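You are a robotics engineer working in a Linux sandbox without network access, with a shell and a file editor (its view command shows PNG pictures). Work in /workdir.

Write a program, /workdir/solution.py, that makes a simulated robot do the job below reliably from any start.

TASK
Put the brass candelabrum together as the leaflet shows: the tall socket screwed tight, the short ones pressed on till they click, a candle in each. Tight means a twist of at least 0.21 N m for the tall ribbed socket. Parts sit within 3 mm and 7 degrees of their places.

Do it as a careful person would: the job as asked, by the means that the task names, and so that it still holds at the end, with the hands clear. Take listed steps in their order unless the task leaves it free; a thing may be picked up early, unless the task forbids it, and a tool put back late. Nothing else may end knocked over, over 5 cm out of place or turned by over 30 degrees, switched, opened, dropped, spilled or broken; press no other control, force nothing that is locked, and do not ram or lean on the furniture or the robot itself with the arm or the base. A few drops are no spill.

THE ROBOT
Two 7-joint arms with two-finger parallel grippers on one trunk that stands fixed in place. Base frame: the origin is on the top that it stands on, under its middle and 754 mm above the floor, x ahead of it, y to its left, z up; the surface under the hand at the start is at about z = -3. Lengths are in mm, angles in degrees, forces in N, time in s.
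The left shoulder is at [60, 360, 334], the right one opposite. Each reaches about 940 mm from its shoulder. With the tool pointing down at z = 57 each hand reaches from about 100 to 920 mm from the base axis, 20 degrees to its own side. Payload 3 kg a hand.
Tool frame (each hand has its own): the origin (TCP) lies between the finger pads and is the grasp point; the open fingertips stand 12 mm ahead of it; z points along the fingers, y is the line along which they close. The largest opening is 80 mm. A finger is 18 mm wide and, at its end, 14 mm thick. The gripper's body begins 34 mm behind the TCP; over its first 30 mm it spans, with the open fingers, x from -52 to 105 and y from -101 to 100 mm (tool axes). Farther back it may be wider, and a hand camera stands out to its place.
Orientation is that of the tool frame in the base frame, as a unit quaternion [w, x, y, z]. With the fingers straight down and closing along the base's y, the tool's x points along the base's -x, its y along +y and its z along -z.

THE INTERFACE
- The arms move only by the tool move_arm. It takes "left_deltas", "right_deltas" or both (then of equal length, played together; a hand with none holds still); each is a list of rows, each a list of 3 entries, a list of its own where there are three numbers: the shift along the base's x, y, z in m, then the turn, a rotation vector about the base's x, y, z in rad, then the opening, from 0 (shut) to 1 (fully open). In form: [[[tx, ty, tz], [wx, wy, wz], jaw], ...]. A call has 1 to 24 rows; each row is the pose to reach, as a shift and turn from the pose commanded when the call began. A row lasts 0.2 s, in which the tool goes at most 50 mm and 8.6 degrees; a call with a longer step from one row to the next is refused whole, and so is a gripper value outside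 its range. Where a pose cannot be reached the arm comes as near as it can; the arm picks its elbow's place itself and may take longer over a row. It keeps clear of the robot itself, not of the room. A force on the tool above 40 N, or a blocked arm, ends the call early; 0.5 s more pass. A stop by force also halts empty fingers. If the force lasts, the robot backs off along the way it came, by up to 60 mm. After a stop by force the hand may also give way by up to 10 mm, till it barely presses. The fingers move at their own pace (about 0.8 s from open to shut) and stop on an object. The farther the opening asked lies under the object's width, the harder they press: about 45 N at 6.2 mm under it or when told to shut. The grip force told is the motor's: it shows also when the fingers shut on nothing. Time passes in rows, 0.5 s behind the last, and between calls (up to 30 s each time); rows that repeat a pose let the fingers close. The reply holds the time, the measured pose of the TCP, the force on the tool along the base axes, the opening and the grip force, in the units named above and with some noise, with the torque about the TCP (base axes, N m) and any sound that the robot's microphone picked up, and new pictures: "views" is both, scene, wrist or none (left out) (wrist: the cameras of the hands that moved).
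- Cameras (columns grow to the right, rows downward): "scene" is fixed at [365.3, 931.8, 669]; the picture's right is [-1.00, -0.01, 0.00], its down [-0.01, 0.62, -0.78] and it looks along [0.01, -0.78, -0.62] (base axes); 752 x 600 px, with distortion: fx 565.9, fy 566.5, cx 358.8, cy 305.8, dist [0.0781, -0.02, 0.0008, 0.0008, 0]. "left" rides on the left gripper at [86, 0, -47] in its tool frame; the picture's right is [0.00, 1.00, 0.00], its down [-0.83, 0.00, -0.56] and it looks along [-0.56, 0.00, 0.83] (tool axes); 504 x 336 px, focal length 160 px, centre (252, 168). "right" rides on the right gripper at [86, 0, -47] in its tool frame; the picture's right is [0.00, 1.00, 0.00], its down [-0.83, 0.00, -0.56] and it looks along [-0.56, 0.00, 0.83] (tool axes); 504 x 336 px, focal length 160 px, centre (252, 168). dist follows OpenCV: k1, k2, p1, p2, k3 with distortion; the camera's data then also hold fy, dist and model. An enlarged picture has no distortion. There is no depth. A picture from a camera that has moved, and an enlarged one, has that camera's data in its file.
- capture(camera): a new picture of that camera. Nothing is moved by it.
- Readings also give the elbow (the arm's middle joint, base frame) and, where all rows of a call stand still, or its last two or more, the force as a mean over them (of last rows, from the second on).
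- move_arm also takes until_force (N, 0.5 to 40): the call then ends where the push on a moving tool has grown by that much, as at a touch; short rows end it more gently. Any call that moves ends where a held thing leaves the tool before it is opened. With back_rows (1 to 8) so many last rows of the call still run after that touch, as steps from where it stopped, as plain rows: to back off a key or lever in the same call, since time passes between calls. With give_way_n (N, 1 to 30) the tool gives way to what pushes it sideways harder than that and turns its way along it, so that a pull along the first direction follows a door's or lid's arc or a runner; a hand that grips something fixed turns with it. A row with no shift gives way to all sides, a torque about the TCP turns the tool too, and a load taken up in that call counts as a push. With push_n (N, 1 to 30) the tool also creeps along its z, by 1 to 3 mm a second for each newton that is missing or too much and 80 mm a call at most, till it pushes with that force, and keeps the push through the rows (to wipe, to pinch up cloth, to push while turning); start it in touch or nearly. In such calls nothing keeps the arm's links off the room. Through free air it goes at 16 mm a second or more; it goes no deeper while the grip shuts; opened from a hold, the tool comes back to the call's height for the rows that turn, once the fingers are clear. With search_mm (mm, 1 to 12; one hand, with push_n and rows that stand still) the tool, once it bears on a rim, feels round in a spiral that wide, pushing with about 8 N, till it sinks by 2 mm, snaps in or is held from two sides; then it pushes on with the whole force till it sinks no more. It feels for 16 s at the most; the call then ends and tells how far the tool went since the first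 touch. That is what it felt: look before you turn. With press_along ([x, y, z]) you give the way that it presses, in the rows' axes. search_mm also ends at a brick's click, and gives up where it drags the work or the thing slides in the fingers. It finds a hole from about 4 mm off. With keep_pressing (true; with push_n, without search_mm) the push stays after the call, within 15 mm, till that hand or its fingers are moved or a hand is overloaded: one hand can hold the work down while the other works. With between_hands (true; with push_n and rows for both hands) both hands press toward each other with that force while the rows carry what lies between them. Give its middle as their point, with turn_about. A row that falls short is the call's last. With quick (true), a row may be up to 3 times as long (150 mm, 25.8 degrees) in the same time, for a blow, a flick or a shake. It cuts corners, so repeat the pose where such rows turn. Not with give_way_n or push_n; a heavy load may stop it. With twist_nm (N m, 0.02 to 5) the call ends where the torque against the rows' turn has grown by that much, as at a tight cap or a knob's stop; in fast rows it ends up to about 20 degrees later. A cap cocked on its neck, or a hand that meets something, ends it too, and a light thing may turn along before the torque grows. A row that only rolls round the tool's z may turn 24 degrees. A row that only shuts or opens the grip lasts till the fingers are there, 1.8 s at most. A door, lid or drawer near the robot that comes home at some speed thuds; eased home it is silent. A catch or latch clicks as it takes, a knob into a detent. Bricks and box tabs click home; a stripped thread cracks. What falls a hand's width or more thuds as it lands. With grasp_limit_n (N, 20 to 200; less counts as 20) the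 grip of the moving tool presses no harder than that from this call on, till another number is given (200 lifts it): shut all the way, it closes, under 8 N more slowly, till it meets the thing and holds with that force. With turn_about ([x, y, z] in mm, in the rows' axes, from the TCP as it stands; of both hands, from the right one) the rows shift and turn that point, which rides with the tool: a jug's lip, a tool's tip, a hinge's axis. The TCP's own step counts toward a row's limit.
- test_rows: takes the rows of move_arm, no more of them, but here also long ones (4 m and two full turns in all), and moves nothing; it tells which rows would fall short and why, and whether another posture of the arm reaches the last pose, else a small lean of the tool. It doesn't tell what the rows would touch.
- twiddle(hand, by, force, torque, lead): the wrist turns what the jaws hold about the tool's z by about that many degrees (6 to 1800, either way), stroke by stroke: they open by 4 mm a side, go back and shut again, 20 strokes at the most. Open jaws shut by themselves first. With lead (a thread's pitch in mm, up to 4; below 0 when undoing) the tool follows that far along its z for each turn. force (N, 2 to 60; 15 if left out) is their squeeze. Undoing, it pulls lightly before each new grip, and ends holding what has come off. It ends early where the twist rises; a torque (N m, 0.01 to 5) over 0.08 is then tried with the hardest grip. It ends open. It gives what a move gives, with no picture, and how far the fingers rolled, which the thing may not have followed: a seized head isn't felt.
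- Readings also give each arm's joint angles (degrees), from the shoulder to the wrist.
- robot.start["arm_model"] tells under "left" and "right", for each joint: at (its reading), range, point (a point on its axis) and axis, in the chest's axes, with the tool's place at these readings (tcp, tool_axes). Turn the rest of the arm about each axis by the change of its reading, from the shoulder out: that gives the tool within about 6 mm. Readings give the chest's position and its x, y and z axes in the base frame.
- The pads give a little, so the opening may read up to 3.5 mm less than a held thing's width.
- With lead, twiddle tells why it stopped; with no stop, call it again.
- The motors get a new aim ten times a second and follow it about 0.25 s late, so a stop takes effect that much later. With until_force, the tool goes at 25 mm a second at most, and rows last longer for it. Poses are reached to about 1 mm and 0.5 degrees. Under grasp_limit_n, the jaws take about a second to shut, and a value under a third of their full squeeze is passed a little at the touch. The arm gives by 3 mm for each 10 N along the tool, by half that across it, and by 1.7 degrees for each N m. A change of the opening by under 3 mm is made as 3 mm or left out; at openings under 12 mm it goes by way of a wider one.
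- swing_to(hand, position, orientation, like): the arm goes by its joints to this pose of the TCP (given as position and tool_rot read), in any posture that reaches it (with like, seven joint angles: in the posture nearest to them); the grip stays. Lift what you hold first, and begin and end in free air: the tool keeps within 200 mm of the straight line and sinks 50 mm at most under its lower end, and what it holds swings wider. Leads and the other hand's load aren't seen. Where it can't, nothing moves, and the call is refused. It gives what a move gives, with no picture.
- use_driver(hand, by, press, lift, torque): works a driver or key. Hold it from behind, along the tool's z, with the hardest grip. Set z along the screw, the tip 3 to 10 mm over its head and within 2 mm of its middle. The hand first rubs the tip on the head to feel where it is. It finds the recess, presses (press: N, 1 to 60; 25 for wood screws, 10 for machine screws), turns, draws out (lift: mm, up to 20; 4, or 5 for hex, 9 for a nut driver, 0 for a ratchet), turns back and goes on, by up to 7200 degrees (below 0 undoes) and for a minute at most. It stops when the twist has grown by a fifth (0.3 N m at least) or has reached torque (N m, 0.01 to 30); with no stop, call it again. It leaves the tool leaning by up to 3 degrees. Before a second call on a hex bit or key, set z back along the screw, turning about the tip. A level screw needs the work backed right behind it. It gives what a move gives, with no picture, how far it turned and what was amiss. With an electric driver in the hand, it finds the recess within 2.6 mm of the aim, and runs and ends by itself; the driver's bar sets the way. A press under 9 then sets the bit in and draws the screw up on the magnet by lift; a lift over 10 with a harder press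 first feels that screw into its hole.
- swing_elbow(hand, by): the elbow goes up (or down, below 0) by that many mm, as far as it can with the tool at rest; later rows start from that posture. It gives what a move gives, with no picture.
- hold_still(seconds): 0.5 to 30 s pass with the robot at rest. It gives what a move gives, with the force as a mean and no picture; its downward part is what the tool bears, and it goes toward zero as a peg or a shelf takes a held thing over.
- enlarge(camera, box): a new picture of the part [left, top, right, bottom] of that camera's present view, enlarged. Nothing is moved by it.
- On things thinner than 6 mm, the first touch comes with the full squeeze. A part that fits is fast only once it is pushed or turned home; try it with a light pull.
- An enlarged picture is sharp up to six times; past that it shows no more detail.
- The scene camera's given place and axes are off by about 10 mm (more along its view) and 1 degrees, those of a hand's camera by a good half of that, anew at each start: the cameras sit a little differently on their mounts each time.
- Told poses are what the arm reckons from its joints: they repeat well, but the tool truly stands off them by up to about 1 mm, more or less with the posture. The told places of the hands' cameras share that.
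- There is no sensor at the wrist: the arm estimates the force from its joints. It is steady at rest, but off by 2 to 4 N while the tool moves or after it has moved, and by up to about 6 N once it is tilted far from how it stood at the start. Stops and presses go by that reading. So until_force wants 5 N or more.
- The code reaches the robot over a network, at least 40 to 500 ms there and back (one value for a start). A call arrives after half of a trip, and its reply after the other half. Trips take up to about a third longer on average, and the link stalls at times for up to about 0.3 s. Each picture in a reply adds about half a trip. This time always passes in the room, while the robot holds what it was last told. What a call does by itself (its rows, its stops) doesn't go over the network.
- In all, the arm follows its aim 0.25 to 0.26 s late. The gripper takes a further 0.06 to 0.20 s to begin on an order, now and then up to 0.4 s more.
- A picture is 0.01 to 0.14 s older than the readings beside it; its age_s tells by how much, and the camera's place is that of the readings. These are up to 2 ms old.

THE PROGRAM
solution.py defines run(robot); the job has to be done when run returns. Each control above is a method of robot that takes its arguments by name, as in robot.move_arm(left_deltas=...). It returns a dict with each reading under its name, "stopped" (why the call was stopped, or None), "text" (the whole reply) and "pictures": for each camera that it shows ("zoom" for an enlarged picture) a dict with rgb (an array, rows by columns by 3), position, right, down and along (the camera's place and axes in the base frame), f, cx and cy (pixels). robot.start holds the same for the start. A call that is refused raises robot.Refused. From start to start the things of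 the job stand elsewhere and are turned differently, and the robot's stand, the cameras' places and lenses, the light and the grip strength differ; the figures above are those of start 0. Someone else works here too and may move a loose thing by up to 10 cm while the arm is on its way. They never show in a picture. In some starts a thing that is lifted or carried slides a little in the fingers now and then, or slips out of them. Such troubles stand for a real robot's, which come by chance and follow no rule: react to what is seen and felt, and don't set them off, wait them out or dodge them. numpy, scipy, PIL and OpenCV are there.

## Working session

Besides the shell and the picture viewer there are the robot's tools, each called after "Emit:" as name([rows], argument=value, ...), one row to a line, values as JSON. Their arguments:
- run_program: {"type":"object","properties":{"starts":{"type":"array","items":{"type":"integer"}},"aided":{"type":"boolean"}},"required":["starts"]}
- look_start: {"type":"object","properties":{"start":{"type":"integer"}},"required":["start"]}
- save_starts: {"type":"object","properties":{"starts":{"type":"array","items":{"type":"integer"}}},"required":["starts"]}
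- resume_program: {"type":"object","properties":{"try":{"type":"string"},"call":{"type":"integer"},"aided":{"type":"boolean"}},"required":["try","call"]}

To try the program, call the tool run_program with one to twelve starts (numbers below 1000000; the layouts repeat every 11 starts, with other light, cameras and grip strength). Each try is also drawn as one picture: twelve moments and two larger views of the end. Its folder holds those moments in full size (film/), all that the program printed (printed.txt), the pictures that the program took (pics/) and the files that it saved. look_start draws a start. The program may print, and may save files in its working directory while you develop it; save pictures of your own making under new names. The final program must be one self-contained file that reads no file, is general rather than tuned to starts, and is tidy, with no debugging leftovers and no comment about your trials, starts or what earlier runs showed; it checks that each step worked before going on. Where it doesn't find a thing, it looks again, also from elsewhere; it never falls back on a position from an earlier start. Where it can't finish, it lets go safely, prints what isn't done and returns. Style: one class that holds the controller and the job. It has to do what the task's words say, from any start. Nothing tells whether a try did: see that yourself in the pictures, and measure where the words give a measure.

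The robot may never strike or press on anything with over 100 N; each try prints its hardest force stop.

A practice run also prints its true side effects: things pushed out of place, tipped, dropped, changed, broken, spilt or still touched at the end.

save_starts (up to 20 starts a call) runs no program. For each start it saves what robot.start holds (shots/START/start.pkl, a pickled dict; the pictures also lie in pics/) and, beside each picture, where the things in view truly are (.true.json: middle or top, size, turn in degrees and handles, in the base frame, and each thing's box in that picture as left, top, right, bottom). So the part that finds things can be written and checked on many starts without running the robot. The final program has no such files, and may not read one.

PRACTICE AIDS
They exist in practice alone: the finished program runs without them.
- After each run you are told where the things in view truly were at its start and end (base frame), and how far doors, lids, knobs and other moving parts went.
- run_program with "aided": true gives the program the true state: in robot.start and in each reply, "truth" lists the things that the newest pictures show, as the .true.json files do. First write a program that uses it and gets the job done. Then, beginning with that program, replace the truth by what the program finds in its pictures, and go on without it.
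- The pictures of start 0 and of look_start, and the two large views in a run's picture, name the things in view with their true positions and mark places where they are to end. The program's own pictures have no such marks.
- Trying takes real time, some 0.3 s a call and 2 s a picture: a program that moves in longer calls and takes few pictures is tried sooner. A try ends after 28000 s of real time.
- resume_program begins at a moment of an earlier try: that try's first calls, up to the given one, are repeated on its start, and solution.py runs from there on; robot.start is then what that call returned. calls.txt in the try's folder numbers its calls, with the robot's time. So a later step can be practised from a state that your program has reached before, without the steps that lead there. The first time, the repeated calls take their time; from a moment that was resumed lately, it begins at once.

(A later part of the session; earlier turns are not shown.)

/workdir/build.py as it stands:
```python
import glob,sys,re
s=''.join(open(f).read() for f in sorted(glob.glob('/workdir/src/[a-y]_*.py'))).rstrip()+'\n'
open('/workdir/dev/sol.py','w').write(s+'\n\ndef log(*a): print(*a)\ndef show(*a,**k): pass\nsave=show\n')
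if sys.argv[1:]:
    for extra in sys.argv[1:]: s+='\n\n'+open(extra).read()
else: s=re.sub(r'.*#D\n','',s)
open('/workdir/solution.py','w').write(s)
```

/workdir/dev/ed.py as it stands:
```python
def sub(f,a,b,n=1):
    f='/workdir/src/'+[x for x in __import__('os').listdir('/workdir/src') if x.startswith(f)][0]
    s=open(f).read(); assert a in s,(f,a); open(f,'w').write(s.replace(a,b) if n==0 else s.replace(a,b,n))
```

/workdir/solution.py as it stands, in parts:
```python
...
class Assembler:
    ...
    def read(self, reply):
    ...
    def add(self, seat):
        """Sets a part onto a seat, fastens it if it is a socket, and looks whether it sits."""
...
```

```bash
cd /workdir && cat src/k_job.py
```

```text
    # --------------------------------------------------------------------------------- job

    def fetch(self, seat):
        """Gets a part into a hand so that it can be set onto the seat, and gives that arm."""
        kind, targets = seat.kind, seat.targets
        for _ in range(10):
            for plain, place in product(([kind], []), WORK_AREA[0] + lattice((1, 2, 0), 1)[::2] * (150, 230, 0)):
                if not any(item.kind == kind for item in self.loose):
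                    self.review(place, (200, 200, 0), plain=plain)
            items = [item for item in self.loose if item.kind == kind]
            items = [item for item in items if is_on(item, seat)] or items
            if not items:
                raise LookupError(f"no {kind} is in sight")
            for variants in (1, VARIANTS):
                direct = self.plans(items, targets, 0.7 * np.arange(len(targets)), PARTS[kind].lean, variants)
                plan = self.take(plan for plan in direct if plan.cost < 18)
                if not plan:
                    plans = self.plans(items, *self.stopovers(kind, targets), variants=variants)
                    plans += [plan for plan in direct if plan.cost >= 18]
                    plan = self.take(sorted(plans, key=lambda plan: plan.cost))
                if any(plan is each for each in direct):
                    return plan.arm
                if plan:
                    self.set_down(plan.arm, plan.goals)
                    break
            else:
                others, item = self.in_the_way(items)
                if not (others and self.clear_away(others, [middle(item)]) or self.drag(items)):
                    self.forget(*items)
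                    raise RuntimeError(f"no {kind} can be grasped")
        raise RuntimeError(f"the {kind} cannot be got into the hand the right way round")

    def clear_away(self, items, avoid=()):
        """Moves one of the parts to a free spot, away from the places to avoid; tells whether it could."""
        items = [item for item in items if item.kind == items[0].kind]
        plan = self.take(self.plans(items, *self.stopovers(items[0].kind, avoid=avoid), variants=5))
        if plan:
            self.set_down(plan.arm, plan.goals)
        return bool(plan)

    def aim(self, arm, seat):
        """Brings the held part just over its seat, by what the camera shows of both; gives the pose to lower it to."""
        near = tip_of(seat) - 10 * Z, 32
        target, first = self.bring(arm, seat.targets, tip_of(seat))
        views = [first] + self.glances(arm, near[0], 80)
        self.measure_grip(arm)
        for view, aside in product(views, (-1.5, 1.5)):
            view.blinds.append(thing(seat.kind, view.tool @ frame(aside * Y + X) @ arm.grip))
        group = [thing(item.kind, item.pose) for item in self.built]
        guide = group[self.built.index(seat.guide)]
        score = fit(group, views, (), (5, 2), (3, 3, 1), within=near)
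        log("aim %.2f" % score, (guide.pose - seat.guide.pose)[:3, 3])  #D
        score = max(score, fit([guide], views, group, (1.5, 1), (1, 1, 0.5), within=(tip_of(seat), 20)))
        shift = (guide.pose - seat.guide.pose)[:3, 3]
        log("aim %.2f" % score, shift)  #D
        show("aim " + seat.kind, views, group, (), near)  #D
        if score < 0.4:
            raise RuntimeError(f"the place for the {seat.kind} is not where it was")
        return shifted(target, shift)

    def insert(self, arm, seat):
        """Lowers the held part onto its seat; a socket stops a little higher, where its thread or catch begins."""
        for attempt in range(3):
            target = self.aim(arm, seat)
            tool, depth = target @ inverse(arm.grip), tip_of(seat)[2] - target[2, 3]
            for over, step in ((7, 3), (3, 1)):
                self.glide(arm, shifted(tool, (depth + over) * Z), step)
            log("off", twist_between(tool, arm.pose) * np.repeat((1, 57.3), 3))  #D
            if self.glide(arm, shifted(tool, -Z), 2, until_force=7) and 12 < apart(arm.pose, tool) < depth - 35:
                self.glide(arm, shifted(tool, -Z), 2, until_force=7)
            log("end", twist_between(tool, arm.pose) * np.repeat((1, 57.3), 3))  #D
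            deep = tool[2, 3] + max(4, depth - (2.5 if "socket" in seat.kind else 35))
            if (attempt or seat.kind == "arm") and arm.pose[2, 3] > deep:
                self.play(arm, [arm.pose] * 4, search_mm=4, push_n=8, press_along=DOWN)
            if arm.pose[2, 3] < deep:
                return
        raise RuntimeError(f"the {seat.kind} does not go onto its seat")

    def screw(self, seat, item):
        """Screws a socket down till it bears more than the twist asked for; gives the arm that did it."""
        for _ in range(4):
            plan = next(filter(self.reach, self.plans([item], seat.targets, lean=0)), None)
            if not plan:
                raise RuntimeError("the tall socket cannot be reached on its seat")
            arm, hold, seat.caught = plan.arm, plan.arm.pose[:3, 3] - 3 * Z, True
            for _ in range(6):
                reply = self.read(self.robot.twiddle(hand=arm.name, by=540, force=12, torque=1.2 * TIGHT, lead=PITCH))
                arm.jaw = arm.opening
                self.glide(arm, pointing(hold, heading(-arm.pose[:3, 0]), 0), 2)
                if reply["stopped"]:
                    break
            item.pose[2, 3] = seat.pose[2, 3]
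            twist = self.borne_twist(arm)
            self.free_fingers(arm, 20)
            if twist > 1.1 * TIGHT:
                print(f"The tall socket is tight at {twist:.2f} N m.")
                return arm
        raise RuntimeError("the tall socket does not get tight")

    def borne_twist(self, arm):
        """Turns the socket slowly on by a few degrees, and gives the twist that this took."""
        self.set_jaw(arm, 0)
        twists = [arm.torque[2]]
        for _ in range(6):
            self.play(arm, [arm.pose @ turn(Z, 1)] * 3)
            twists.append(arm.torque[2])
        self.set_jaw(arm, arm.opening + 10)
        self.free_fingers(arm)
        log("twists", np.array(twists), arm.torque[2])  #D
        return np.mean(twists[-3:]) - (twists[0] + arm.torque[2]) / 2

    def free_fingers(self, arm, rise=-np.inf):
        """Pulls lightly till the fingers are fully open and have risen so far: a pad can cling to the socket."""
        height = arm.pose[2, 3] + rise
        for _ in range(200):
            if arm.opening < arm.jaw - 1 or arm.pose[2, 3] < height:
                self.play(arm, [arm.pose] * 6, push_n=12, press_along=Z.tolist())

    def press(self, seat, item):
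        """Presses on a socket's rim, harder and harder, till it clicks and is home; gives the arm that did it."""
        plans = self.touches(item, [carry(item.pose, item.form.height * Z)], (0, -6, 6, -12, 12), [0 * Z])
        plan = next(filter(self.reach, sorted(plans, key=lambda plan: plan.cost + abs(plan.way.lean))), None)
        if not plan:
            raise RuntimeError("the short socket cannot be reached on its seat")
        arm, least = plan.arm, 30 if seat.caught else 22
        self.glide(arm, frame(arm.pose[:3, 3] - 3 * Z, plan.tool[:3, :3]), 0.7, until_force=5)
        for force in (10, 14, 18, 22, 26, 30, 30, 30):
            self.play(arm, [arm.pose] * 6, push_n=force, press_along=DOWN)
            if seat.caught and force >= least:
                break
        else:
            self.glide(arm, shifted(arm.pose, -4 * Z), 0.3, until_force=5)
        self.play(arm, [arm.pose] * 6, push_n=3, press_along=DOWN)
        self.glide(arm, shifted(arm.pose, 20 * Z), 5)
        if not seat.caught:
            raise RuntimeError("the short socket does not click")
        return arm

    @staticmethod
    def occupant(seat, views, others):
        """The part as the views show it on a seat, or stuck on its way there, with its score."""
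        yaws = (0, -4, 4) if seat.kind == "arm" else (0,)
        guesses = [thing(seat.kind, shifted(seat.pose, rise * Z) @ turn(Z, yaw))
                   for rise in np.arange(0, seat.depth + 4, 4) for yaw in yaws]
        for guess in guesses:
            guess.score = fit([guess], views, others, (4, 3, 2, 1), (2, 2, 1.5), (4, 4, 3))
        best = max(guesses, key=lambda guess: guess.score + 0.03 * (apart(guess.pose, seat.pose) < 3))
        log("check", seat.kind, "%.2f" % best.score, twist_between(seat.pose, best.pose) * np.repeat((1, 57.3), 3))  #D
        show("check " + seat.kind, views, [best], others)  #D
        return best

    def inspect(self, seat, arm=None):
        """Looks whether a seat holds its part, first with this arm from where it is; one that sits amiss is loose."""
        there = [item for item in self.loose if is_on(item, seat)]
        self.built += [seat] * (seat not in self.built)
        sight = middle(seat), 2 * seat.form.half.max() + 50
        seen, sits, slant = [], False, min(1.5 + seat.attempts, 5) if "socket" in seat.kind else 6
        for views in chain([self.glances(arm, *sight)] if arm else [], self.close_ups(*sight)):
            part = self.occupant(seat, views, self.screens(seat, *there))
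            if part.score > 0.47:
                seen.append(part)
                level = angle_between(part.pose[:3, 2], Z) < slant
                sits = level and apart(part.pose, seat.pose) < 6 and abs(part.pose[2, 3] - seat.pose[2, 3]) < 3
            if sits:
                break
        self.loose = [item for item in self.loose if item not in there]
        if sits and (seat.fast or "socket" not in seat.kind):
            return True
        self.built.remove(seat)
        self.loose += sorted(seen, key=lambda part: part.score)[-1:]
        seat.caught, seat.fast = seat.caught and bool(seen), False
        return False

    def add(self, seat):
        """Sets a part onto a seat, fastens it if it is a socket, and looks whether it sits."""
        save(self, seat.kind)  #D
        if not all([self.inspect(other) for other in seat.after]):
            raise RuntimeError(f"a {seat.after[0].kind} has moved from its place")
        seat.pose, seat.attempts = seat.guide.pose @ seat.offset, seat.attempts + 1
        seat.targets = [shifted(seat.pose, short * Z) for short in np.arange(0, np.clip(seat.depth - 35, 1, 60), 5)]
        there = [item for item in self.loose if is_on(item, seat)]
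        seat.caught = seat.caught and bool(there) and "socket" in seat.kind
        if not seat.caught:
            arm, self.seat = self.fetch(seat), seat
            self.insert(arm, seat)
            there = [self.let_go(arm)]
        if "socket" in seat.kind:
            self.seat = seat
            arm, seat.fast = (self.screw if seat.kind == "tall socket" else self.press)(seat, there[0]), True
        sits, self.seat = self.inspect(seat, arm), None
        if not sits:
            raise RuntimeError(f"the {seat.kind} does not sit in its place")

    def fill(self, seats):
        for seat in seats:
            if seat not in self.built:
                self.add(seat)

    def recover(self, place):
        """Empties the hands after a mishap at a place, and looks anew: there, and all over if a part is missing."""
        if self.seat and self.seat not in self.built:
            self.built.append(self.seat)  # its part may have landed on it
        self.draw_back()
        if np.linalg.norm((place - self.foot.pose[:3, 3])[:2]) < 180:
            self.find_foot()
        self.empty_hands()
        if self.seat:
            self.inspect(self.seat)
            self.seat = None
        self.review(place)
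        if self.missing():
            self.review(*WORK_AREA, [view for arm in self.arms for view in self.overlook(arm, STATIONS)], ())

    def persist(self, step, *arguments):
        """Does a step of the job, and after a mishap again, for as long as the job gets on."""
        failures, place = [], None
        while True:
            try:
                if place is not None:
                    self.recover(place)
                    place = None
                return step(*arguments)
            except (RuntimeError, self.robot.Refused):
                log("TROUBLE", sys.exc_info()[1])  #D
                save(self, "trouble")  #D
                failures.append(len(self.built))
                if failures.count(failures[-1]) == TRIES:
                    raise
                self.tried.append(min(self.arms, key=lambda arm: arm.resting).pose)
                place = self.tried[-1][:3, 3] if place is None else place

    def move_work(self, pose):
        """Notes a new pose of the foot, with all that is on it."""
        motion = pose @ inverse(self.foot.pose)
        for item in self.built + [item for item in self.loose if self.seat and is_on(item, self.seat)]:
            item.pose = motion @ item.pose

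    def find_foot(self):
        """Looks whether the work still stands where it did, and finds it anew if not."""
        foot = thing("foot", self.foot.pose)
        views = self.look_around(middle(foot), 300)
        best_matches([foot], views, (), lattice((130, 130, 0), 4), 4)
        score = fit([foot], views, (), (6, 3, 1.5), (4, 4, 0.5))
        log("foot %.2f" % score, (foot.pose - self.foot.pose)[:3, 3])  #D
        if score > 0.35 and apart(foot.pose, self.foot.pose) > 3:
            self.move_work(foot.pose)
            branch = next((item for item in self.built if item.kind == "arm" and item is not self.seat), None)
            if branch:
                yaws = np.arange(-44, 45)
                scores = [match([thing("arm", branch.pose @ turn(Z, yaw))], views, (), Z[None] * 0, 2) for yaw in yaws]
                self.move_work(foot.pose @ turn(Z, yaws[np.argmax(scores)]))
            else:
                self.find_square()

    def find_square(self):
        """Finds how the foot's square stem is turned, from close by."""
        arm, near, yaws = self.arms[0], (carry(self.foot.pose, 148 * Z), 30), []
        for side in (-30, 0, 30, 60):
            tool = pointing((0, 0, 0), side, 0)
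            if self.travel(arm, shifted(tool, near[0] - carry(tool, np.array((25, 0, 70))))):
                views = [self.look(arm, near[0], 50)]
                guesses = [thing("foot", frame(self.foot.pose[:3, 3]) @ turn(Z, yaw)) for yaw in range(0, 90, 10)]
                for guess in guesses:
                    guess.score = fit([guess], views, (), (3, 1, 0.6, 0.6), (2, 2, 1), (0, 0, 8), near)
                best = max(guesses, key=lambda guess: guess.score)
                if best.score < 0.5:
                    raise RuntimeError("the foot is not where it was")
                yaws.append(heading(best.pose[:3, 0]))
                show("square", views, [best], (), near)  #D
        log("square", np.array(yaws))  #D
        if not yaws:
            raise RuntimeError("the foot's stem cannot be looked at")
        mean = np.angle(np.exp(4j * np.radians(yaws)).sum(), deg=True) / 4
        self.foot.pose = frame(self.foot.pose[:3, 3]) @ turn(Z, mean + np.median((yaws - mean + 45) % 90 - 45))

    def find_pegs(self, branches):
        """Finds how the arms have come to lie within their play on the stem."""
        views = sum(islice(self.close_ups(middle(branches[0]), 260), 2), [])
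        for branch in branches:
            guesses = [thing("arm", branch.pose @ turn(Z, yaw)) for yaw in sorted(range(-12, 13, 2), key=abs)]
            others = [item for item in self.built if item is not branch]
            best = max(guesses, key=lambda guess: fit([guess], views, others, (3, 2, 1), (2, 2, 1), (0, 0, 2)))
            log("pegs", twist_between(branch.pose, best.pose) * np.repeat((1, 57.3), 3))  #D
            branch.pose = frame(branch.pose[:3, 3], best.pose[:3, :3])
        show("pegs", views, branches, self.built)  #D

    def make_room(self):
        """Moves away the parts that could no longer be grasped once the arms are on."""
        crown = [thing("arm", self.foot.pose @ frame(z * Z) @ turn(Z, yaw)) for z, yaw in ((100, 0), (116, 90))]
        crown += [thing(kind, branch.pose @ frame((x, 0, 18))) for branch in crown for x in (-100, 100)
                  for kind in ("pan", "short socket")]
        done = [item for item in self.loose if item.kind == "arm"]
        for _ in range(len(self.loose) + 3):
            for item in [item for item in self.loose if item not in done][:1]:
                done.append(item)
                ignore = [item] if np.linalg.norm((item.pose - self.foot.pose)[:2, 3]) < 230 else self.loose
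                self.built += crown
                cost = min(self.stances(arm, item.kind, [item.pose], grips(item.kind), ignore)[1].min()
                           for arm in self.arms)
                del self.built[-len(crown):]
                if cost > 15:  #D
                    log("make room", item.kind, middle(item), cost)  #D
                if cost > 15 and not self.clear_away([item]) and ignore != [item]:
                    self.drag([item])

    def build(self):
        """The steps of the leaflet, in its order."""
        stack = (("column", 30, 0), ("arm", 100, 0), ("arm", 116, 90), ("ball", 132, 0), ("pan", 162, 0),
                 ("tall socket", 165, 0))
        stem = [make_seat(kind, self.foot, frame(z * Z) @ turn(Z, yaw), 175 - z) for kind, z, yaw in stack]
        pans = [make_seat("pan", branch, frame((x, 0, 16)), 13.5) for branch in stem[1:3] for x in (-100, 100)]
        sockets = [make_seat("short socket", pan.guide, shifted(pan.offset, 3 * Z), 10.5, [pan]) for pan in pans]
        candles = [make_seat("candle", cup, frame((cup.form.height - CUP) * Z), CUP) for cup in sockets + stem[-1:]]
        candles[0].after = sockets  # the jolt of one click can tip a socket that clicked before
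        self.persist(self.find_square)
        self.persist(self.fill, stem[:1])
        self.persist(self.make_room)
        self.persist(self.fill, stem)
        self.persist(self.find_pegs, stem[1:3])
        self.persist(self.fill, pans + sockets + candles)
        for candle in candles:
            self.persist(self.inspect, candle)
        self.persist(self.fill, candles)

    def run(self):
        try:
            self.survey()
            self.build()
        except (RuntimeError, LookupError, self.robot.Refused) as trouble:
            log(traceback.format_exc())  #D
            done = [item.kind for item in self.built if item is not self.seat]
            left = [f"{part.count - done.count(kind)} x {kind}" for kind, part in PARTS.items()
                    if done.count(kind) < part.count]
            print(f"Not finished: {trouble}. Not in place: {', '.join(left) or 'nothing that is known'}.")
        for step in [self.draw_back, self.empty_hands] + [partial(self.rest, arm) for arm in self.arms]:
            with suppress(RuntimeError, self.robot.Refused):
                step()


def run(robot):
    return guarded(lambda: Assembler(Spy(robot)).run())  #D
    Assembler(robot).run()
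```

```bash
cd /workdir/dev && python3 - <<'E'
from ed import sub
sub('j_', "[abs(cant) / 2 for *_, cant in options]", "[2 * abs(cant) for *_, cant in options]")
E
cd /workdir && python3 build.py && wc -l solution.py && awk 'length>120{print FILENAME": "FNR}' solution.py; grep -n "log(\|show(\|save(\|#D\|open(" solution.py; python3 -m pyflakes solution.py 2>&1 | head; python3 - <<'E'
import ast,re,builtins
s=open('/workdir/solution.py').read()
t=ast.parse(s)
defs=set()
for n in ast.walk(t):
    if isinstance(n,(ast.FunctionDef,ast.ClassDef)): defs.add(n.name)
for n in t.body:
    if isinstance(n,ast.Assign):
        for x in ast.walk(n.targets[0]):
            if isinstance(x,ast.Name): defs.add(x.id)
    if isinstance(n,(ast.Import,ast.ImportFrom)):
        for a in n.names: defs.add(a.asname or a.name)
for d in sorted(defs):
    if len(re.findall(r'\b'+d+r'\b',s))<2: print('unused',d)
# undefined names
import symtable
def walk(st):
    for sym in st.get_symbols():
        if sym.is_global() and sym.is_referenced() and sym.get_name() not in defs and not hasattr(builtins,sym.get_name()): print('undefined',sym.get_name(),st.get_name())
    for c in st.get_children(): walk(c)
walk(symtable.symtable(s,'s','exec'))
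E
tail -5 solution.py; cat dev/dbg.py | head -120
```

```text
1772 solution.py
1096:        def is_open(spot):
python3.13: No module named pyflakes
unused __init__
undefined a top
undefined b top
undefined s top
undefined x top
undefined y top
undefined z top
undefined side top
undefined lean top
                step()


def run(robot):
    Assembler(robot).run()
import pickle, time, os, sys, traceback
np.set_printoptions(precision=2, suppress=True, linewidth=250, legacy="1.25")
LIMIT = [1300, 10800]; _T0 = time.time()
_L = open('log.txt', 'w'); _N = [0, 0.0, 0]
def log(*a): print('[%d t%.0f c%.0f]' % (_N[0], _N[1], time.process_time()), *a, file=_L, flush=True)
def bare(v): return Record(**{k: x for k, x in vars(v).items() if k not in ('arm', 'fields', 'blinds')}, hand=v.arm.name, blinds=[(b.kind, b.pose) for b in v.blinds])
def show(tag, views, group, others=(), within=None):
    os.makedirs('dbg', exist_ok=True); ims = []
    for view in views:
        im = np.clip(view.rgb * 1.3, 0, 255).astype(np.uint8)
        for it in group:
            s = scan_edges(it, view, list(others) + list(group), 1.0, within)
            if not s: continue
            u, v, _ = project(view, s.points)
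            for a, b, c in zip(u, v, support(s)): cv2.circle(im, (int(a * 16), int(b * 16)), 14, (0, 255, 0) if c > .4 else (255, 0, 255), -1, cv2.LINE_AA, 4)
        ims.append(im)
    if not ims: return
    h = max(i.shape[0] for i in ims); _N[2] += 1
    name = 'dbg/%04d_%03d_%s' % (_N[0], _N[2], tag.replace(' ', '_'))
    cv2.imwrite(name + '.jpg', np.hstack([np.pad(i, ((0, h - len(i)), (0, 0), (0, 0))) for i in ims])[..., ::-1])
    if h < 400: pickle.dump(dict(views=[Record(**dict(vars(bare(v)), rgb=cv2.imencode('.jpg', v.rgb, [1, 97])[1])) for v in views], group=[(t.kind, t.pose) for t in group], others=[(t.kind, t.pose) for t in others], within=within), open(name + '.pkl', 'wb'))
class Spy:
    def __init__(s, r): s.r = r; s.start = r.start; s.Refused = r.Refused; s.truth = r.start.get('truth')
    def __getattr__(s, name):
        def f(**k):
            if time.process_time() > LIMIT[0] or time.time() - _T0 > LIMIT[1]: raise SystemExit('time cap')
            try: r = getattr(s.r, name)(**k)
            except s.Refused as e: log('REFUSED', name, e); raise
            finally: _N[0] += 1
            _N[1] = r.get('time_s', _N[1])
            e = {a: str(b).split('; the commanded')[0].replace('the force on the tool changed by as much as was asked', 'touch') for a, b in r.items() if not a.startswith(('left_', 'right_', 'chest')) and a not in ('text', 'truth', 'pictures', 'time_s') and not a.startswith('stopped in') and 'times;' not in a and 'allow' not in a and a != 'stops so far' and b is not None}
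            h = k.get('hand') or ('left' if 'left_deltas' in k else 'right')
            if h + '_position' in r:
                rows = k.get(h + '_deltas', [])
                log('  .', name[:7], h[0], len(rows), {a: b for a, b in k.items() if 'deltas' not in a and a != 'hand'} or '', r[h + '_position'], 'F', r[h + '_force'], 'T', r[h + '_ft_torque'], 'o', r[h + '_opening'], r[h + '_grasp_force'], np.round(r[h + '_joint angles']).astype(int), e or '')
            elif name == 'test_rows' and any('short' in a for a in e): log('  . test', str(e)[:200])
            return r
        return f
log({k: v for k, v in os.environ.items() if 'THREADS' in k})
def save(a, tag):
    os.makedirs('state', exist_ok=True); log('=====', tag)
    pickle.dump({k: v for k, v in vars(a).items() if k != 'robot'}, open('state/%04d.pkl' % _N[0], 'wb'))
def restore(robot, pattern):
    import glob
    j = np.r_[robot.start['left_joint angles'], robot.start['right_joint angles']]
    S = [(f, pickle.load(open(f, 'rb'))) for f in glob.glob('/workdir/runs/%s.pkl' % pattern)]
    f, d = min(S, key=lambda s: np.abs(np.r_[s[1]['arms'][0].joints, s[1]['arms'][1].joints] - j).sum())
    a = Assembler.__new__(Assembler); a.seat = None; a.tried = []; a.searched = []; vars(a).update(d); a.robot = Spy(robot); a.read(robot.start); log('restored', f); _N[0] = int(f[-8:-4])
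    for i in a.things(): i.form = SHAPES[i.kind]
    a.rack = next(i for i in a.fixtures if i.kind == 'rack')
    for arm in a.arms: vars(arm).setdefault('trail', [])
    return a
def guarded(f):
    try: f()
    except Exception as e: log(traceback.format_exc()); raise SystemExit(repr(e))
```

```bash
cd /workdir && python3 build.py dev/dbg.py && rm -rf src_v67 && cp -r src src_v67 && df -h . | tail -1
```

```text
/dev/vda        252G   12G   70G  15% /
```

Emit:
run_program(starts=[77,78,79,80,81,82,83,84,85,86,87,88])

```text
start 77: the program ran to its end; ended at 1712 s after 1138 calls; force stops 0; side effects: none; picture: runs/067_start77/film.png
truly, at the start (base frame, mm): candelabrum foot middle [377.0, 104.0, 80.0], turned -19.0 degrees; tall column middle [331.0, 477.0, 38.0], turned -99.0 degrees; brass ball middle [259.0, 553.0, 8.0], turned -135.0 degrees; curved arm middle [449.0, 358.0, 18.0], turned -99.0 degrees; curved arm middle [388.0, 367.0, 18.0], turned -99.0 degrees; drip pan middle [232.0, 289.0, 7.0], turned 140.0 degrees; short candle middle [381.0, -103.0, 53.0], turned -100.0 degrees; drip pan middle [323.0, 403.0, 7.0], turned -89.0 degrees; short candle middle [372.0, -154.0, 53.0], turned -100.0 degrees; drip pan middle [250.0, 378.0, 7.0], turned -99.0 degrees; short candle middle [363.0, -206.0, 53.0], turned -100.0 degrees; drip pan middle [306.0, 250.0, 7.0], turned -82.0 degrees; short candle middle [354.0, -257.0, 53.0], turned -100.0 degrees; drip pan middle [147.0, -272.0, 7.0], turned -179.0 degrees; short candle middle [345.0, -308.0, 53.0], turned -100.0 degrees; tall ribbed socket middle [316.0, -152.0, 19.0], turned -151.0 degrees
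truly, at the end (base frame, mm): candelabrum foot middle [377.0, 104.0, 80.0], turned -19.0 degrees; tall column middle [378.0, 105.0, 58.0], turned -148.0 degrees; brass ball middle [377.0, 104.0, 140.0], turned 101.0 degrees; curved arm middle [377.0, 104.0, 124.0], turned -110.0 degrees; curved arm middle [377.0, 104.0, 108.0], turned -19.0 degrees; drip pan middle [283.0, 136.0, 113.0], turned 61.0 degrees; short candle middle [283.0, 136.0, 178.0], turned -65.0 degrees; drip pan middle [472.0, 70.0, 113.0], turned -63.0 degrees; short candle middle [472.0, 71.0, 178.0], turned -49.0 degrees; drip pan middle [344.0, 9.0, 129.0], turned -134.0 degrees; short candle middle [343.0, 10.0, 194.0], turned -35.0 degrees; drip pan middle [378.0, 103.0, 159.0], turned -131.0 degrees; short candle middle [411.0, 198.0, 194.0], turned -36.0 degrees; drip pan middle [411.0, 197.0, 129.0], turned 41.0 degrees; short candle middle [377.0, 104.0, 240.0], turned -3.0 degrees; tall ribbed socket middle [377.0, 104.0, 186.0], turned 161.0 degrees
The tall socket is tight at 0.36 N m.

start 78: the program ran to its end; ended at 2736 s after 1478 calls; force stops 1, the hardest at 40 N; side effects: none; picture: runs/067_start78/film.png
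truly, at the start (base frame, mm): candelabrum foot middle [217.0, 102.0, 80.0], turned -35.0 degrees; tall column middle [321.0, 506.0, 37.0], turned -99.0 degrees; brass ball middle [221.0, 529.0, 17.0], turned -105.0 degrees; curved arm middle [439.0, 387.0, 17.0], turned -99.0 degrees; curved arm middle [378.0, 396.0, 17.0], turned -99.0 degrees; drip pan middle [315.0, 432.0, 7.0], turned -99.0 degrees; short candle middle [371.0, -75.0, 52.0], turned -98.0 degrees; drip pan middle [303.0, 358.0, 7.0], turned -99.0 degrees; short candle middle [364.0, -126.0, 52.0], turned -98.0 degrees; drip pan middle [199.0, 437.0, 5.0], turned -33.0 degrees; short candle middle [357.0, -178.0, 52.0], turned -98.0 degrees; drip pan middle [202.0, 342.0, 7.0], turned 159.0 degrees; short candle middle [350.0, -229.0, 52.0], turned -98.0 degrees; drip pan middle [175.0, -181.0, 7.0], turned -61.0 degrees; short candle middle [343.0, -281.0, 52.0], turned -98.0 degrees; tall ribbed socket middle [424.0, -234.0, 8.0], turned -1.0 degrees
truly, at the end (base frame, mm): candelabrum foot middle [221.0, 96.0, 80.0], turned -41.0 degrees; tall column middle [222.0, 97.0, 57.0], turned 176.0 degrees; brass ball middle [221.0, 96.0, 139.0], turned 126.0 degrees; curved arm middle [221.0, 96.0, 123.0], turned -129.0 degrees; curved arm middle [221.0, 96.0, 107.0], turned -41.0 degrees; drip pan middle [146.0, 161.0, 112.0], turned -26.0 degrees; short candle middle [297.0, 31.0, 177.0], turned -116.0 degrees; drip pan middle [221.0, 96.0, 158.0], turned -49.0 degrees; short candle middle [158.0, 19.0, 193.0], turned -145.0 degrees; drip pan middle [158.0, 19.0, 128.0], turned -145.0 degrees; short candle middle [285.0, 173.0, 193.0], turned -39.0 degrees; drip pan middle [286.0, 173.0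, 128.0], turned 68.0 degrees; short candle middle [145.0, 161.0, 177.0], turned -161.0 degrees; drip pan middle [297.0, 31.0, 112.0], turned -71.0 degrees; short candle middle [222.0, 96.0, 239.0], turned -116.0 degrees; tall ribbed socket middle [221.0, 96.0, 185.0], turned 34.0 degrees
The tall socket is tight at 0.23 N m.
The tall socket is tight at 0.51 N m.

start 79: the program ran to its end; ended at 2316 s after 1409 calls; force stops 0; side effects: none; picture: runs/067_start79/film.png
truly, at the start (base frame, mm): candelabrum foot middle [234.0, 92.0, 84.0], turned 156.0 degrees; tall column middle [320.0, 476.0, 41.0], turned -95.0 degrees; brass ball middle [226.0, 554.0, 14.0], turned 176.0 degrees; curved arm middle [446.0, 365.0, 21.0], turned -95.0 degrees; curved arm middle [384.0, 370.0, 21.0], turned -95.0 degrees; drip pan middle [213.0, 322.0, 11.0], turned -122.0 degrees; short candle middle [401.0, -99.0, 56.0], turned -95.0 degrees; drip pan middle [312.0, 326.0, 11.0], turned -95.0 degrees; short candle middle [397.0, -151.0, 56.0], turned -95.0 degrees; drip pan middle [240.0, 463.0, 11.0], turned 169.0 degrees; short candle middle [392.0, -203.0, 56.0], turned -95.0 degrees; drip pan middle [286.0, 237.0, 9.0], turned -147.0 degrees; short candle middle [388.0, -254.0, 56.0], turned -95.0 degrees; drip pan middle [201.0, -150.0, 11.0], turned 73.0 degrees; short candle middle [383.0, -306.0, 56.0], turned -95.0 degrees; tall ribbed socket middle [337.0, -113.0, 23.0], turned -173.0 degrees
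truly, at the end (base frame, mm): candelabrum foot middle [234.0, 92.0, 84.0], turned 156.0 degrees; tall column middle [234.0, 93.0, 61.0], turned -167.0 degrees; brass ball middle [235.0, 92.0, 143.0], turned -74.0 degrees; curved arm middle [234.0, 92.0, 127.0], turned -112.0 degrees; curved arm middle [235.0, 92.0, 111.0], turned -25.0 degrees; drip pan middle [143.0, 134.0, 117.0], turned 123.0 degrees; short candle middle [144.0, 135.0, 181.0], turned -11.0 degrees; drip pan middle [234.0, 93.0, 163.0], turned -150.0 degrees; short candle middle [325.0, 51.0, 181.0], turned -114.0 degrees; drip pan middle [198.0, 0.0, 133.0], turned 26.0 degrees; short candle middle [198.0, 0.0, 197.0], turned -38.0 degrees; drip pan middle [271.0, 185.0, 133.0], turned 45.0 degrees; short candle middle [271.0, 185.0, 197.0], turned -21.0 degrees; drip pan middle [325.0, 51.0, 117.0], turned 63.0 degrees; short candle middle [235.0, 93.0, 243.0], turned -70.0 degrees; tall ribbed socket middle [234.0, 92.0, 189.0], turned -6.0 degrees
The tall socket is tight at 0.46 N m.

start 80: the program ran to its end; ended at 2149 s after 1193 calls; force stops 0; side effects: none; picture: runs/067_start80/film.png
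truly, at the start (base frame, mm): candelabrum foot middle [296.0, 114.0, 82.0], turned -159.0 degrees; tall column middle [262.0, 520.0, 40.0], turned 156.0 degrees; brass ball middle [151.0, 545.0, 10.0], turned -168.0 degrees; curved arm middle [419.0, 389.0, 19.0], turned -91.0 degrees; curved arm middle [357.0, 390.0, 19.0], turned -91.0 degrees; drip pan middle [290.0, 416.0, 9.0], turned -91.0 degrees; short candle middle [409.0, -77.0, 55.0], turned -91.0 degrees; drip pan middle [289.0, 341.0, 9.0], turned -91.0 degrees; short candle middle [409.0, -128.0, 55.0], turned -91.0 degrees; drip pan middle [209.0, 406.0, 9.0], turned -90.0 degrees; short candle middle [408.0, -180.0, 55.0], turned -91.0 degrees; drip pan middle [270.0, 259.0, 9.0], turned -5.0 degrees; short candle middle [407.0, -232.0, 55.0], turned -91.0 degrees; drip pan middle [185.0, -103.0, 9.0], turned 39.0 degrees; short candle middle [407.0, -284.0, 55.0], turned -91.0 degrees; tall ribbed socket middle [345.0, -65.0, 21.0], turned 104.0 degrees
truly, at the end (base frame, mm): candelabrum foot middle [297.0, 114.0, 82.0], turned -159.0 degrees; tall column middle [296.0, 114.0, 60.0], turned 39.0 degrees; brass ball middle [297.0, 114.0, 142.0], turned 123.0 degrees; curved arm middle [297.0, 115.0, 125.0], turned -69.0 degrees; curved arm middle [296.0, 115.0, 109.0], turned -159.0 degrees; drip pan middle [333.0, 21.0, 131.0], turned -55.0 degrees; short candle middle [204.0, 77.0, 180.0], turned -84.0 degrees; drip pan middle [389.0, 151.0, 115.0], turned -25.0 degrees; short candle middle [390.0, 151.0, 180.0], turned -69.0 degrees; drip pan middle [260.0, 207.0, 131.0], turned -24.0 degrees; short candle middle [333.0, 22.0, 196.0], turned -39.0 degrees; drip pan middle [296.0, 114.0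, 161.0], turned 0.0 degrees; short candle middle [260.0, 208.0, 196.0], turned -55.0 degrees; drip pan middle [203.0, 78.0, 115.0], turned 1.0 degrees; short candle middle [297.0, 115.0, 241.0], turned -39.0 degrees; tall ribbed socket middle [297.0, 114.0, 187.0], turned -39.0 degrees
The tall socket is tight at 0.46 N m.

start 81: the program ran to its end; ended at 2355 s after 1390 calls; force stops 0; side effects: none; picture: runs/067_start81/film.png
truly, at the start (base frame, mm): candelabrum foot middle [238.0, 105.0, 86.0], turned -3.0 degrees; tall column middle [216.0, 555.0, 33.0], turned 132.0 degrees; brass ball middle [205.0, 498.0, 23.0], turned -90.0 degrees; curved arm middle [411.0, 400.0, 23.0], turned -90.0 degrees; curved arm middle [349.0, 399.0, 23.0], turned -90.0 degrees; drip pan middle [281.0, 424.0, 13.0], turned -90.0 degrees; short candle middle [433.0, -64.0, 58.0], turned -90.0 degrees; drip pan middle [279.0, 308.0, 13.0], turned 74.0 degrees; short candle middle [433.0, -116.0, 58.0], turned -90.0 degrees; drip pan middle [162.0, 431.0, 10.0], turned 140.0 degrees; short candle middle [433.0, -168.0, 58.0], turned -90.0 degrees; drip pan middle [208.0, 326.0, 13.0], turned 60.0 degrees; short candle middle [433.0, -220.0, 58.0], turned -90.0 degrees; short candle middle [433.0, -272.0, 58.0], turned -90.0 degrees; tall ribbed socket middle [372.0, -46.0, 25.0], turned 145.0 degrees; short socket middle [391.0, -114.0, 23.0], turned 62.0 degrees
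truly, at the end (base frame, mm): candelabrum foot middle [238.0, 106.0, 86.0], turned -3.0 degrees; tall column middle [238.0, 106.0, 63.0], turned 83.0 degrees; brass ball middle [238.0, 106.0, 145.0], turned 117.0 degrees; curved arm middle [238.0, 105.0, 129.0], turned 88.0 degrees; curved arm middle [238.0, 105.0, 113.0], turned -3.0 degrees; drip pan middle [338.0, 100.0, 119.0], turned -97.0 degrees; short candle middle [139.0, 112.0, 183.0], turned -4.0 degrees; drip pan middle [238.0, 106.0, 164.0], turned 115.0 degrees; short candle middle [338.0, 99.0, 183.0], turned -108.0 degrees; drip pan middle [242.0, 205.0, 135.0], turned -108.0 degrees; short candle middle [235.0, 5.0, 199.0], turned -42.0 degrees; drip pan middle [235.0, 5.0, 135.0], turned 52.0 degrees; short candle middle [242.0, 205.0, 199.0], turned -92.0 degrees; drip pan middle [138.0, 111.0, 119.0], turned -165.0 degrees; short candle middle [238.0, 105.0, 245.0], turned -93.0 degrees; tall ribbed socket middle [238.0, 106.0, 191.0], turned 0.0 degrees
The tall socket is tight at 0.47 N m.

start 82: the simulator could not run this start; take another

start 83: the program ran to its end; ended at 1888 s after 1188 calls; force stops 0; side effects: none; picture: runs/067_start83/film.png
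truly, at the start (base frame, mm): candelabrum foot middle [230.0, 119.0, 80.0], turned -118.0 degrees; brass ball middle [261.0, 482.0, 17.0], turned -38.0 degrees; curved arm middle [397.0, 392.0, 17.0], turned -89.0 degrees; curved arm middle [335.0, 391.0, 17.0], turned -89.0 degrees; drip pan middle [267.0, 415.0, 7.0], turned -89.0 degrees; short candle middle [397.0, -74.0, 52.0], turned -89.0 degrees; drip pan middle [267.0, 340.0, 7.0], turned -89.0 degrees; short candle middle [398.0, -126.0, 52.0], turned -89.0 degrees; drip pan middle [197.0, 379.0, 7.0], turned -89.0 degrees; short candle middle [399.0, -178.0, 52.0], turned -89.0 degrees; drip pan middle [174.0, 292.0, 7.0], turned -154.0 degrees; short candle middle [399.0, -230.0, 52.0], turned -89.0 degrees; drip pan middle [207.0, -91.0, 7.0], turned -89.0 degrees; short candle middle [400.0, -282.0, 52.0], turned -89.0 degrees; tall ribbed socket middle [268.0, -110.0, 19.0], turned 121.0 degrees; short socket middle [330.0, -142.0, 17.0], turned -125.0 degrees
truly, at the end (base frame, mm): candelabrum foot middle [230.0, 119.0, 80.0], turned -118.0 degrees; tall column middle [230.0, 119.0, 57.0], turned 34.0 degrees; brass ball middle [229.0, 119.0, 139.0], turned -143.0 degrees; curved arm middle [230.0, 119.0, 123.0], turned -118.0 degrees; curved arm middle [230.0, 119.0, 107.0], turned -29.0 degrees; drip pan middle [183.0, 30.0, 128.0], turned -27.0 degrees; short candle middle [143.0, 169.0, 177.0], turned -74.0 degrees; drip pan middle [229.0, 119.0, 158.0], turned -43.0 degrees; short candle middle [317.0, 70.0, 177.0], turned -89.0 degrees; drip pan middle [276.0, 208.0, 128.0], turned -132.0 degrees; short candle middle [184.0, 31.0, 193.0], turned -148.0 degrees; drip pan middle [317.0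, 70.0, 112.0], turned -1.0 degrees; short candle middle [276.0, 207.0, 193.0], turned -88.0 degrees; drip pan middle [142.0, 168.0, 112.0], turned -148.0 degrees; short candle middle [230.0, 119.0, 239.0], turned -73.0 degrees; tall ribbed socket middle [230.0, 119.0, 185.0], turned -18.0 degrees
The tall socket is tight at 0.51 N m.

start 84: the program ran to its end; ended at 2472 s after 1560 calls; force stops 0; side effects: none; picture: runs/067_start84/film.png
truly, at the start (base frame, mm): candelabrum foot middle [250.0, 138.0, 84.0], turned 114.0 degrees; tall column middle [206.0, 523.0, 42.0], turned -27.0 degrees; brass ball middle [124.0, 507.0, 14.0], turned 19.0 degrees; curved arm middle [380.0, 407.0, 21.0], turned -91.0 degrees; curved arm middle [314.0, 365.0, 21.0], turned -97.0 degrees; drip pan middle [250.0, 433.0, 11.0], turned -91.0 degrees; short candle middle [371.0, -59.0, 57.0], turned -91.0 degrees; drip pan middle [224.0, 364.0, 11.0], turned 86.0 degrees; short candle middle [370.0, -111.0, 57.0], turned -91.0 degrees; drip pan middle [158.0, 426.0, 11.0], turned -176.0 degrees; short candle middle [370.0, -163.0, 57.0], turned -91.0 degrees; drip pan middle [169.0, 296.0, 11.0], turned 149.0 degrees; short candle middle [369.0, -215.0, 57.0], turned -91.0 degrees; short candle middle [369.0, -267.0, 57.0], turned -91.0 degrees; tall ribbed socket middle [317.0, -82.0, 23.0], turned -106.0 degrees; short socket middle [275.0, -153.0, 27.0], turned -91.0 degrees
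truly, at the end (base frame, mm): candelabrum foot middle [250.0, 138.0, 84.0], turned 114.0 degrees; tall column middle [250.0, 138.0, 62.0], turned -122.0 degrees; brass ball middle [250.0, 138.0, 143.0], turned -33.0 degrees; curved arm middle [250.0, 138.0, 127.0], turned -65.0 degrees; curved arm middle [250.0, 138.0, 111.0], turned -156.0 degrees; drip pan middle [341.0, 179.0, 117.0], turned -81.0 degrees; short candle middle [158.0, 97.0, 181.0], turned -131.0 degrees; drip pan middle [158.0, 97.0, 117.0], turned -24.0 degrees; short candle middle [341.0, 179.0, 181.0], turned -21.0 degrees; drip pan middle [293.0, 47.0, 133.0], turned -124.0 degrees; short candle middle [293.0, 48.0, 197.0], turned -154.0 degrees; drip pan middle [207.0, 228.0, 133.0], turned -155.0 degrees; short candle middle [207.0, 228.0, 197.0], turned -155.0 degrees; drip pan middle [250.0, 139.0, 163.0], turned 130.0 degrees; short candle middle [250.0, 138.0, 243.0], turned -5.0 degrees; tall ribbed socket middle [250.0, 138.0, 189.0], turned -54.0 degrees
The tall socket is tight at 0.34 N m.

start 85: the program ran to its end; ended at 2156 s after 1263 calls; force stops 0; side effects: none; picture: runs/067_start85/film.png
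truly, at the start (base frame, mm): candelabrum foot middle [263.0, 109.0, 82.0], turned -109.0 degrees; tall column middle [262.0, 530.0, 39.0], turned 55.0 degrees; brass ball middle [201.0, 529.0, 19.0], turned -2.0 degrees; curved arm middle [422.0, 411.0, 19.0], turned -96.0 degrees; curved arm middle [360.0, 417.0, 19.0], turned -96.0 degrees; drip pan middle [295.0, 449.0, 9.0], turned -96.0 degrees; short candle middle [371.0, -52.0, 54.0], turned -96.0 degrees; drip pan middle [287.0, 374.0, 9.0], turned -96.0 degrees; short candle middle [366.0, -104.0, 54.0], turned -96.0 degrees; drip pan middle [189.0, 433.0, 9.0], turned -10.0 degrees; short candle middle [360.0, -156.0, 54.0], turned -96.0 degrees; drip pan middle [226.0, 291.0, 7.0], turned -50.0 degrees; short candle middle [355.0, -207.0, 54.0], turned -96.0 degrees; drip pan middle [73.0, -168.0, -1.0], turned 120.0 degrees; short candle middle [350.0, -259.0, 54.0], turned -96.0 degrees; tall ribbed socket middle [253.0, -68.0, 21.0], turned 89.0 degrees
truly, at the end (base frame, mm): candelabrum foot middle [263.0, 109.0, 82.0], turned -109.0 degrees; tall column middle [263.0, 109.0, 59.0], turned -23.0 degrees; brass ball middle [263.0, 109.0, 141.0], turned -111.0 degrees; curved arm middle [263.0, 109.0, 125.0], turned -109.0 degrees; curved arm middle [263.0, 109.0, 109.0], turned 161.0 degrees; drip pan middle [231.0, 14.0, 131.0], turned -175.0 degrees; short candle middle [168.0, 141.0, 179.0], turned -93.0 degrees; drip pan middle [169.0, 142.0, 115.0], turned -10.0 degrees; short candle middle [357.0, 77.0, 179.0], turned -93.0 degrees; drip pan middle [295.0, 204.0, 131.0], turned -29.0 degrees; short candle middle [230.0, 15.0, 195.0], turned -48.0 degrees; drip pan middle [262.0,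 109.0, 161.0], turned -90.0 degrees; short candle middle [296.0, 204.0, 195.0], turned -19.0 degrees; drip pan middle [357.0, 77.0, 115.0], turned 41.0 degrees; short candle middle [263.0, 109.0, 241.0], turned -19.0 degrees; tall ribbed socket middle [263.0, 109.0, 187.0], turned -45.0 degrees
The tall socket is tight at 0.41 N m.

start 86: the program ran to its end; ended at 1954 s after 1385 calls; force stops 0; side effects: none; picture: runs/067_start86/film.png
truly, at the start (base frame, mm): candelabrum foot middle [379.0, 153.0, 83.0], turned 178.0 degrees; tall column middle [311.0, 516.0, 41.0], turned -103.0 degrees; brass ball middle [188.0, 529.0, 15.0], turned 119.0 degrees; curved arm middle [435.0, 418.0, 21.0], turned -95.0 degrees; curved arm middle [373.0, 424.0, 21.0], turned -95.0 degrees; drip pan middle [314.0, 444.0, 10.0], turned -160.0 degrees; short candle middle [386.0, -46.0, 56.0], turned -95.0 degrees; drip pan middle [315.0, 371.0, 10.0], turned 78.0 degrees; short candle middle [381.0, -97.0, 56.0], turned -95.0 degrees; drip pan middle [219.0, 443.0, 10.0], turned 26.0 degrees; short candle middle [377.0, -149.0, 56.0], turned -95.0 degrees; drip pan middle [236.0, 333.0, 10.0], turned 142.0 degrees; short candle middle [372.0, -201.0, 56.0], turned -95.0 degrees; drip pan middle [254.0, -139.0, 10.0], turned -123.0 degrees; short candle middle [367.0, -253.0, 56.0], turned -95.0 degrees; tall ribbed socket middle [266.0, -9.0, 22.0], turned -154.0 degrees
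truly, at the end (base frame, mm): candelabrum foot middle [379.0, 153.0, 83.0], turned 178.0 degrees; tall column middle [378.0, 152.0, 61.0], turned -147.0 degrees; brass ball middle [379.0, 152.0, 143.0], turned -9.0 degrees; curved arm middle [379.0, 153.0, 111.0], turned 177.0 degrees; curved arm middle [379.0, 153.0, 127.0], turned -93.0 degrees; drip pan middle [278.0, 157.0, 116.0], turned 58.0 degrees; short candle middle [279.0, 157.0, 181.0], turned -92.0 degrees; drip pan middle [379.0, 153.0, 162.0], turned 120.0 degrees; short candle middle [479.0, 148.0, 181.0], turned -77.0 degrees; drip pan middle [384.0, 253.0, 132.0], turned 69.0 degrees; short candle middle [375.0, 53.0, 197.0], turned -123.0 degrees; drip pan middle [374.0, 53.0, 132.0], turned 124.0 degrees; short candle middle [385.0, 253.0, 197.0], turned -94.0 degrees; drip pan middle [479.0, 148.0, 116.0], turned -51.0 degrees; short candle middle [379.0, 153.0, 243.0], turned -124.0 degrees; tall ribbed socket middle [379.0, 153.0, 189.0], turned 14.0 degrees
The tall socket is tight at 0.43 N m.

start 87: the program ran to its end; ended at 2595 s after 1566 calls; force stops 0; side effects: none; picture: runs/067_start87/film.png
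truly, at the start (base frame, mm): candelabrum foot middle [261.0, 118.0, 80.0], turned 51.0 degrees; tall column middle [250.0, 626.0, 9.0], turned -28.0 degrees; brass ball middle [265.0, 515.0, 17.0], turned -104.0 degrees; curved arm middle [440.0, 369.0, 17.0], turned -104.0 degrees; curved arm middle [380.0, 384.0, 17.0], turned -104.0 degrees; drip pan middle [320.0, 424.0, 7.0], turned -104.0 degrees; short candle middle [323.0, -82.0, 52.0], turned -104.0 degrees; drip pan middle [309.0, 337.0, 7.0], turned -171.0 degrees; short candle middle [310.0, -133.0, 52.0], turned -104.0 degrees; drip pan middle [243.0, 451.0, 7.0], turned 39.0 degrees; short candle middle [298.0, -183.0, 52.0], turned -104.0 degrees; drip pan middle [193.0, 362.0, 7.0], turned 15.0 degrees; short candle middle [285.0, -234.0, 52.0], turned -104.0 degrees; drip pan middle [97.0, -66.0, 7.0], turned -85.0 degrees; short candle middle [273.0, -284.0, 52.0], turned -104.0 degrees; tall ribbed socket middle [272.0, -86.0, 19.0], turned -85.0 degrees
truly, at the end (base frame, mm): candelabrum foot middle [261.0, 118.0, 80.0], turned 51.0 degrees; tall column middle [261.0, 118.0, 57.0], turned 121.0 degrees; brass ball middle [261.0, 118.0, 139.0], turned 141.0 degrees; curved arm middle [261.0, 118.0, 107.0], turned -39.0 degrees; curved arm middle [261.0, 118.0, 123.0], turned -130.0 degrees; drip pan middle [184.0, 181.0, 112.0], turned -98.0 degrees; short candle middle [184.0, 182.0, 177.0], turned -40.0 degrees; drip pan middle [261.0, 118.0, 158.0], turned -136.0 degrees; short candle middle [338.0, 55.0, 177.0], turned -84.0 degrees; drip pan middle [197.0, 41.0, 128.0], turned -75.0 degrees; short candle middle [197.0, 42.0, 193.0], turned -84.0 degrees; drip pan middle [325.0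, 195.0, 128.0], turned 20.0 degrees; short candle middle [326.0, 195.0, 193.0], turned -100.0 degrees; drip pan middle [339.0, 55.0, 112.0], turned -94.0 degrees; short candle middle [261.0, 119.0, 239.0], turned -129.0 degrees; tall ribbed socket middle [261.0, 118.0, 185.0], turned -40.0 degrees
The tall socket is tight at 0.41 N m.

start 88: the program ran to its end; ended at 2724 s after 1495 calls; force stops 0; side effects: none; picture: runs/067_start88/film.png
truly, at the start (base frame, mm): candelabrum foot middle [377.0, 104.0, 82.0], turned -19.0 degrees; tall column middle [331.0, 477.0, 39.0], turned -99.0 degrees; brass ball middle [259.0, 553.0, 9.0], turned -135.0 degrees; curved arm middle [449.0, 358.0, 19.0], turned -99.0 degrees; curved arm middle [388.0, 367.0, 19.0], turned -99.0 degrees; drip pan middle [232.0, 289.0, 9.0], turned 140.0 degrees; short candle middle [381.0, -103.0, 54.0], turned -100.0 degrees; drip pan middle [323.0, 403.0, 9.0], turned -89.0 degrees; short candle middle [372.0, -154.0, 54.0], turned -100.0 degrees; drip pan middle [250.0, 378.0, 9.0], turned -99.0 degrees; short candle middle [363.0, -206.0, 54.0], turned -100.0 degrees; drip pan middle [306.0, 250.0, 9.0], turned -82.0 degrees; short candle middle [354.0, -257.0, 54.0], turned -100.0 degrees; drip pan middle [147.0, -272.0, 9.0], turned -179.0 degrees; short candle middle [345.0, -308.0, 54.0], turned -100.0 degrees; tall ribbed socket middle [316.0, -152.0, 21.0], turned -151.0 degrees
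truly, at the end (base frame, mm): candelabrum foot middle [377.0, 104.0, 82.0], turned -19.0 degrees; tall column middle [377.0, 103.0, 59.0], turned -162.0 degrees; brass ball middle [377.0, 103.0, 141.0], turned 101.0 degrees; curved arm middle [377.0, 103.0, 125.0], turned -109.0 degrees; curved arm middle [377.0, 103.0, 109.0], turned 160.0 degrees; drip pan middle [283.0, 136.0, 115.0], turned 61.0 degrees; short candle middle [283.0, 137.0, 179.0], turned -35.0 degrees; drip pan middle [471.0, 70.0, 115.0], turned -109.0 degrees; short candle middle [472.0, 70.0, 179.0], turned -94.0 degrees; drip pan middle [344.0, 9.0, 131.0], turned -119.0 degrees; short candle middle [344.0, 9.0, 195.0], turned -49.0 degrees; drip pan middle [377.0, 103.0, 161.0], turned -108.0 degrees; short candle middle [410.0, 198.0, 195.0], turned -4.0 degrees; drip pan middle [409.0, 198.0, 131.0], turned -72.0 degrees; short candle middle [377.0, 104.0, 241.0], turned 176.0 degrees; tall ribbed socket middle [377.0, 104.0, 187.0], turned -134.0 degrees
The tall socket is tight at 0.49 N m.
```

```bash
cd /workdir && cat dev/tr.sh && sh dev/tr.sh 067 2>&1 | cut -c1-200 | head -90
```

```text
for d in /workdir/runs/$1_start*; do echo "$(basename $d): $(grep -h 'TROUBLE\|40 N limit\|make room' $d/log.txt | sed 's/ t[0-9]* c[0-9]*\]//; s/TROUBLE the //; s/   \. .*/ FORCE/; s/^\[//; s/ out of the hand//; s/is not where it was/gone/; s/does not sit in its place/nosit/' | tr '\n' ';' | cut -c1-600) end $(tail -1 $d/log.txt | cut -c1-18)"; done
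067_start77: 308 tall socket gone; end [1138 t1712 c275] 
067_start78: 452 tall socket nosit;648 pan gone;740 pan gone;958 short socket gone; end [1478 t2736 c358] 
067_start79: 262 ball slipped;557 pan slipped;676 pan gone;782 TROUBLE there is no way to bring the short socket to its place; end [1409 t2316 c279] 
067_start80: 486 pan gone; end [1193 t2149 c220] 
067_start81: 180 arm slipped;691 pan gone;913 short socket slipped; end [1390 t2355 c325] 
067_start83: 170 make room pan [173.79 291.5    6.12] inf; end [1188 t1888 c237] 
067_start84: 121 make room pan [156.74 425.11  10.05] inf;287 pan slipped;636 pan slipped;771 pan slipped;897 short socket gone;1373 TROUBLE there is no way to bring the candle to its place; end [1560
067_start85: 137 make room pan [287.16 373.84   5.87] inf;594 short socket gone;823 short socket gone; end [1263 t2156 c262] 
067_start86: 220 ball slipped;278 ball gone;473 arm fell short of its goal;1027 short socket gone; end [1385 t1954 c266] 
067_start87: 619 short socket cannot be reached on its seat;811 short socket gone;926 short socket gone;989 short socket gone;1128 arm fell short of its goal;1210 short socket gone; end [1566 t2595 c3
067_start88: 335 tall socket gone;390 tall socket gone;1073 short socket slipped;1140 short socket gone; end [1495 t2724 c366] 
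```

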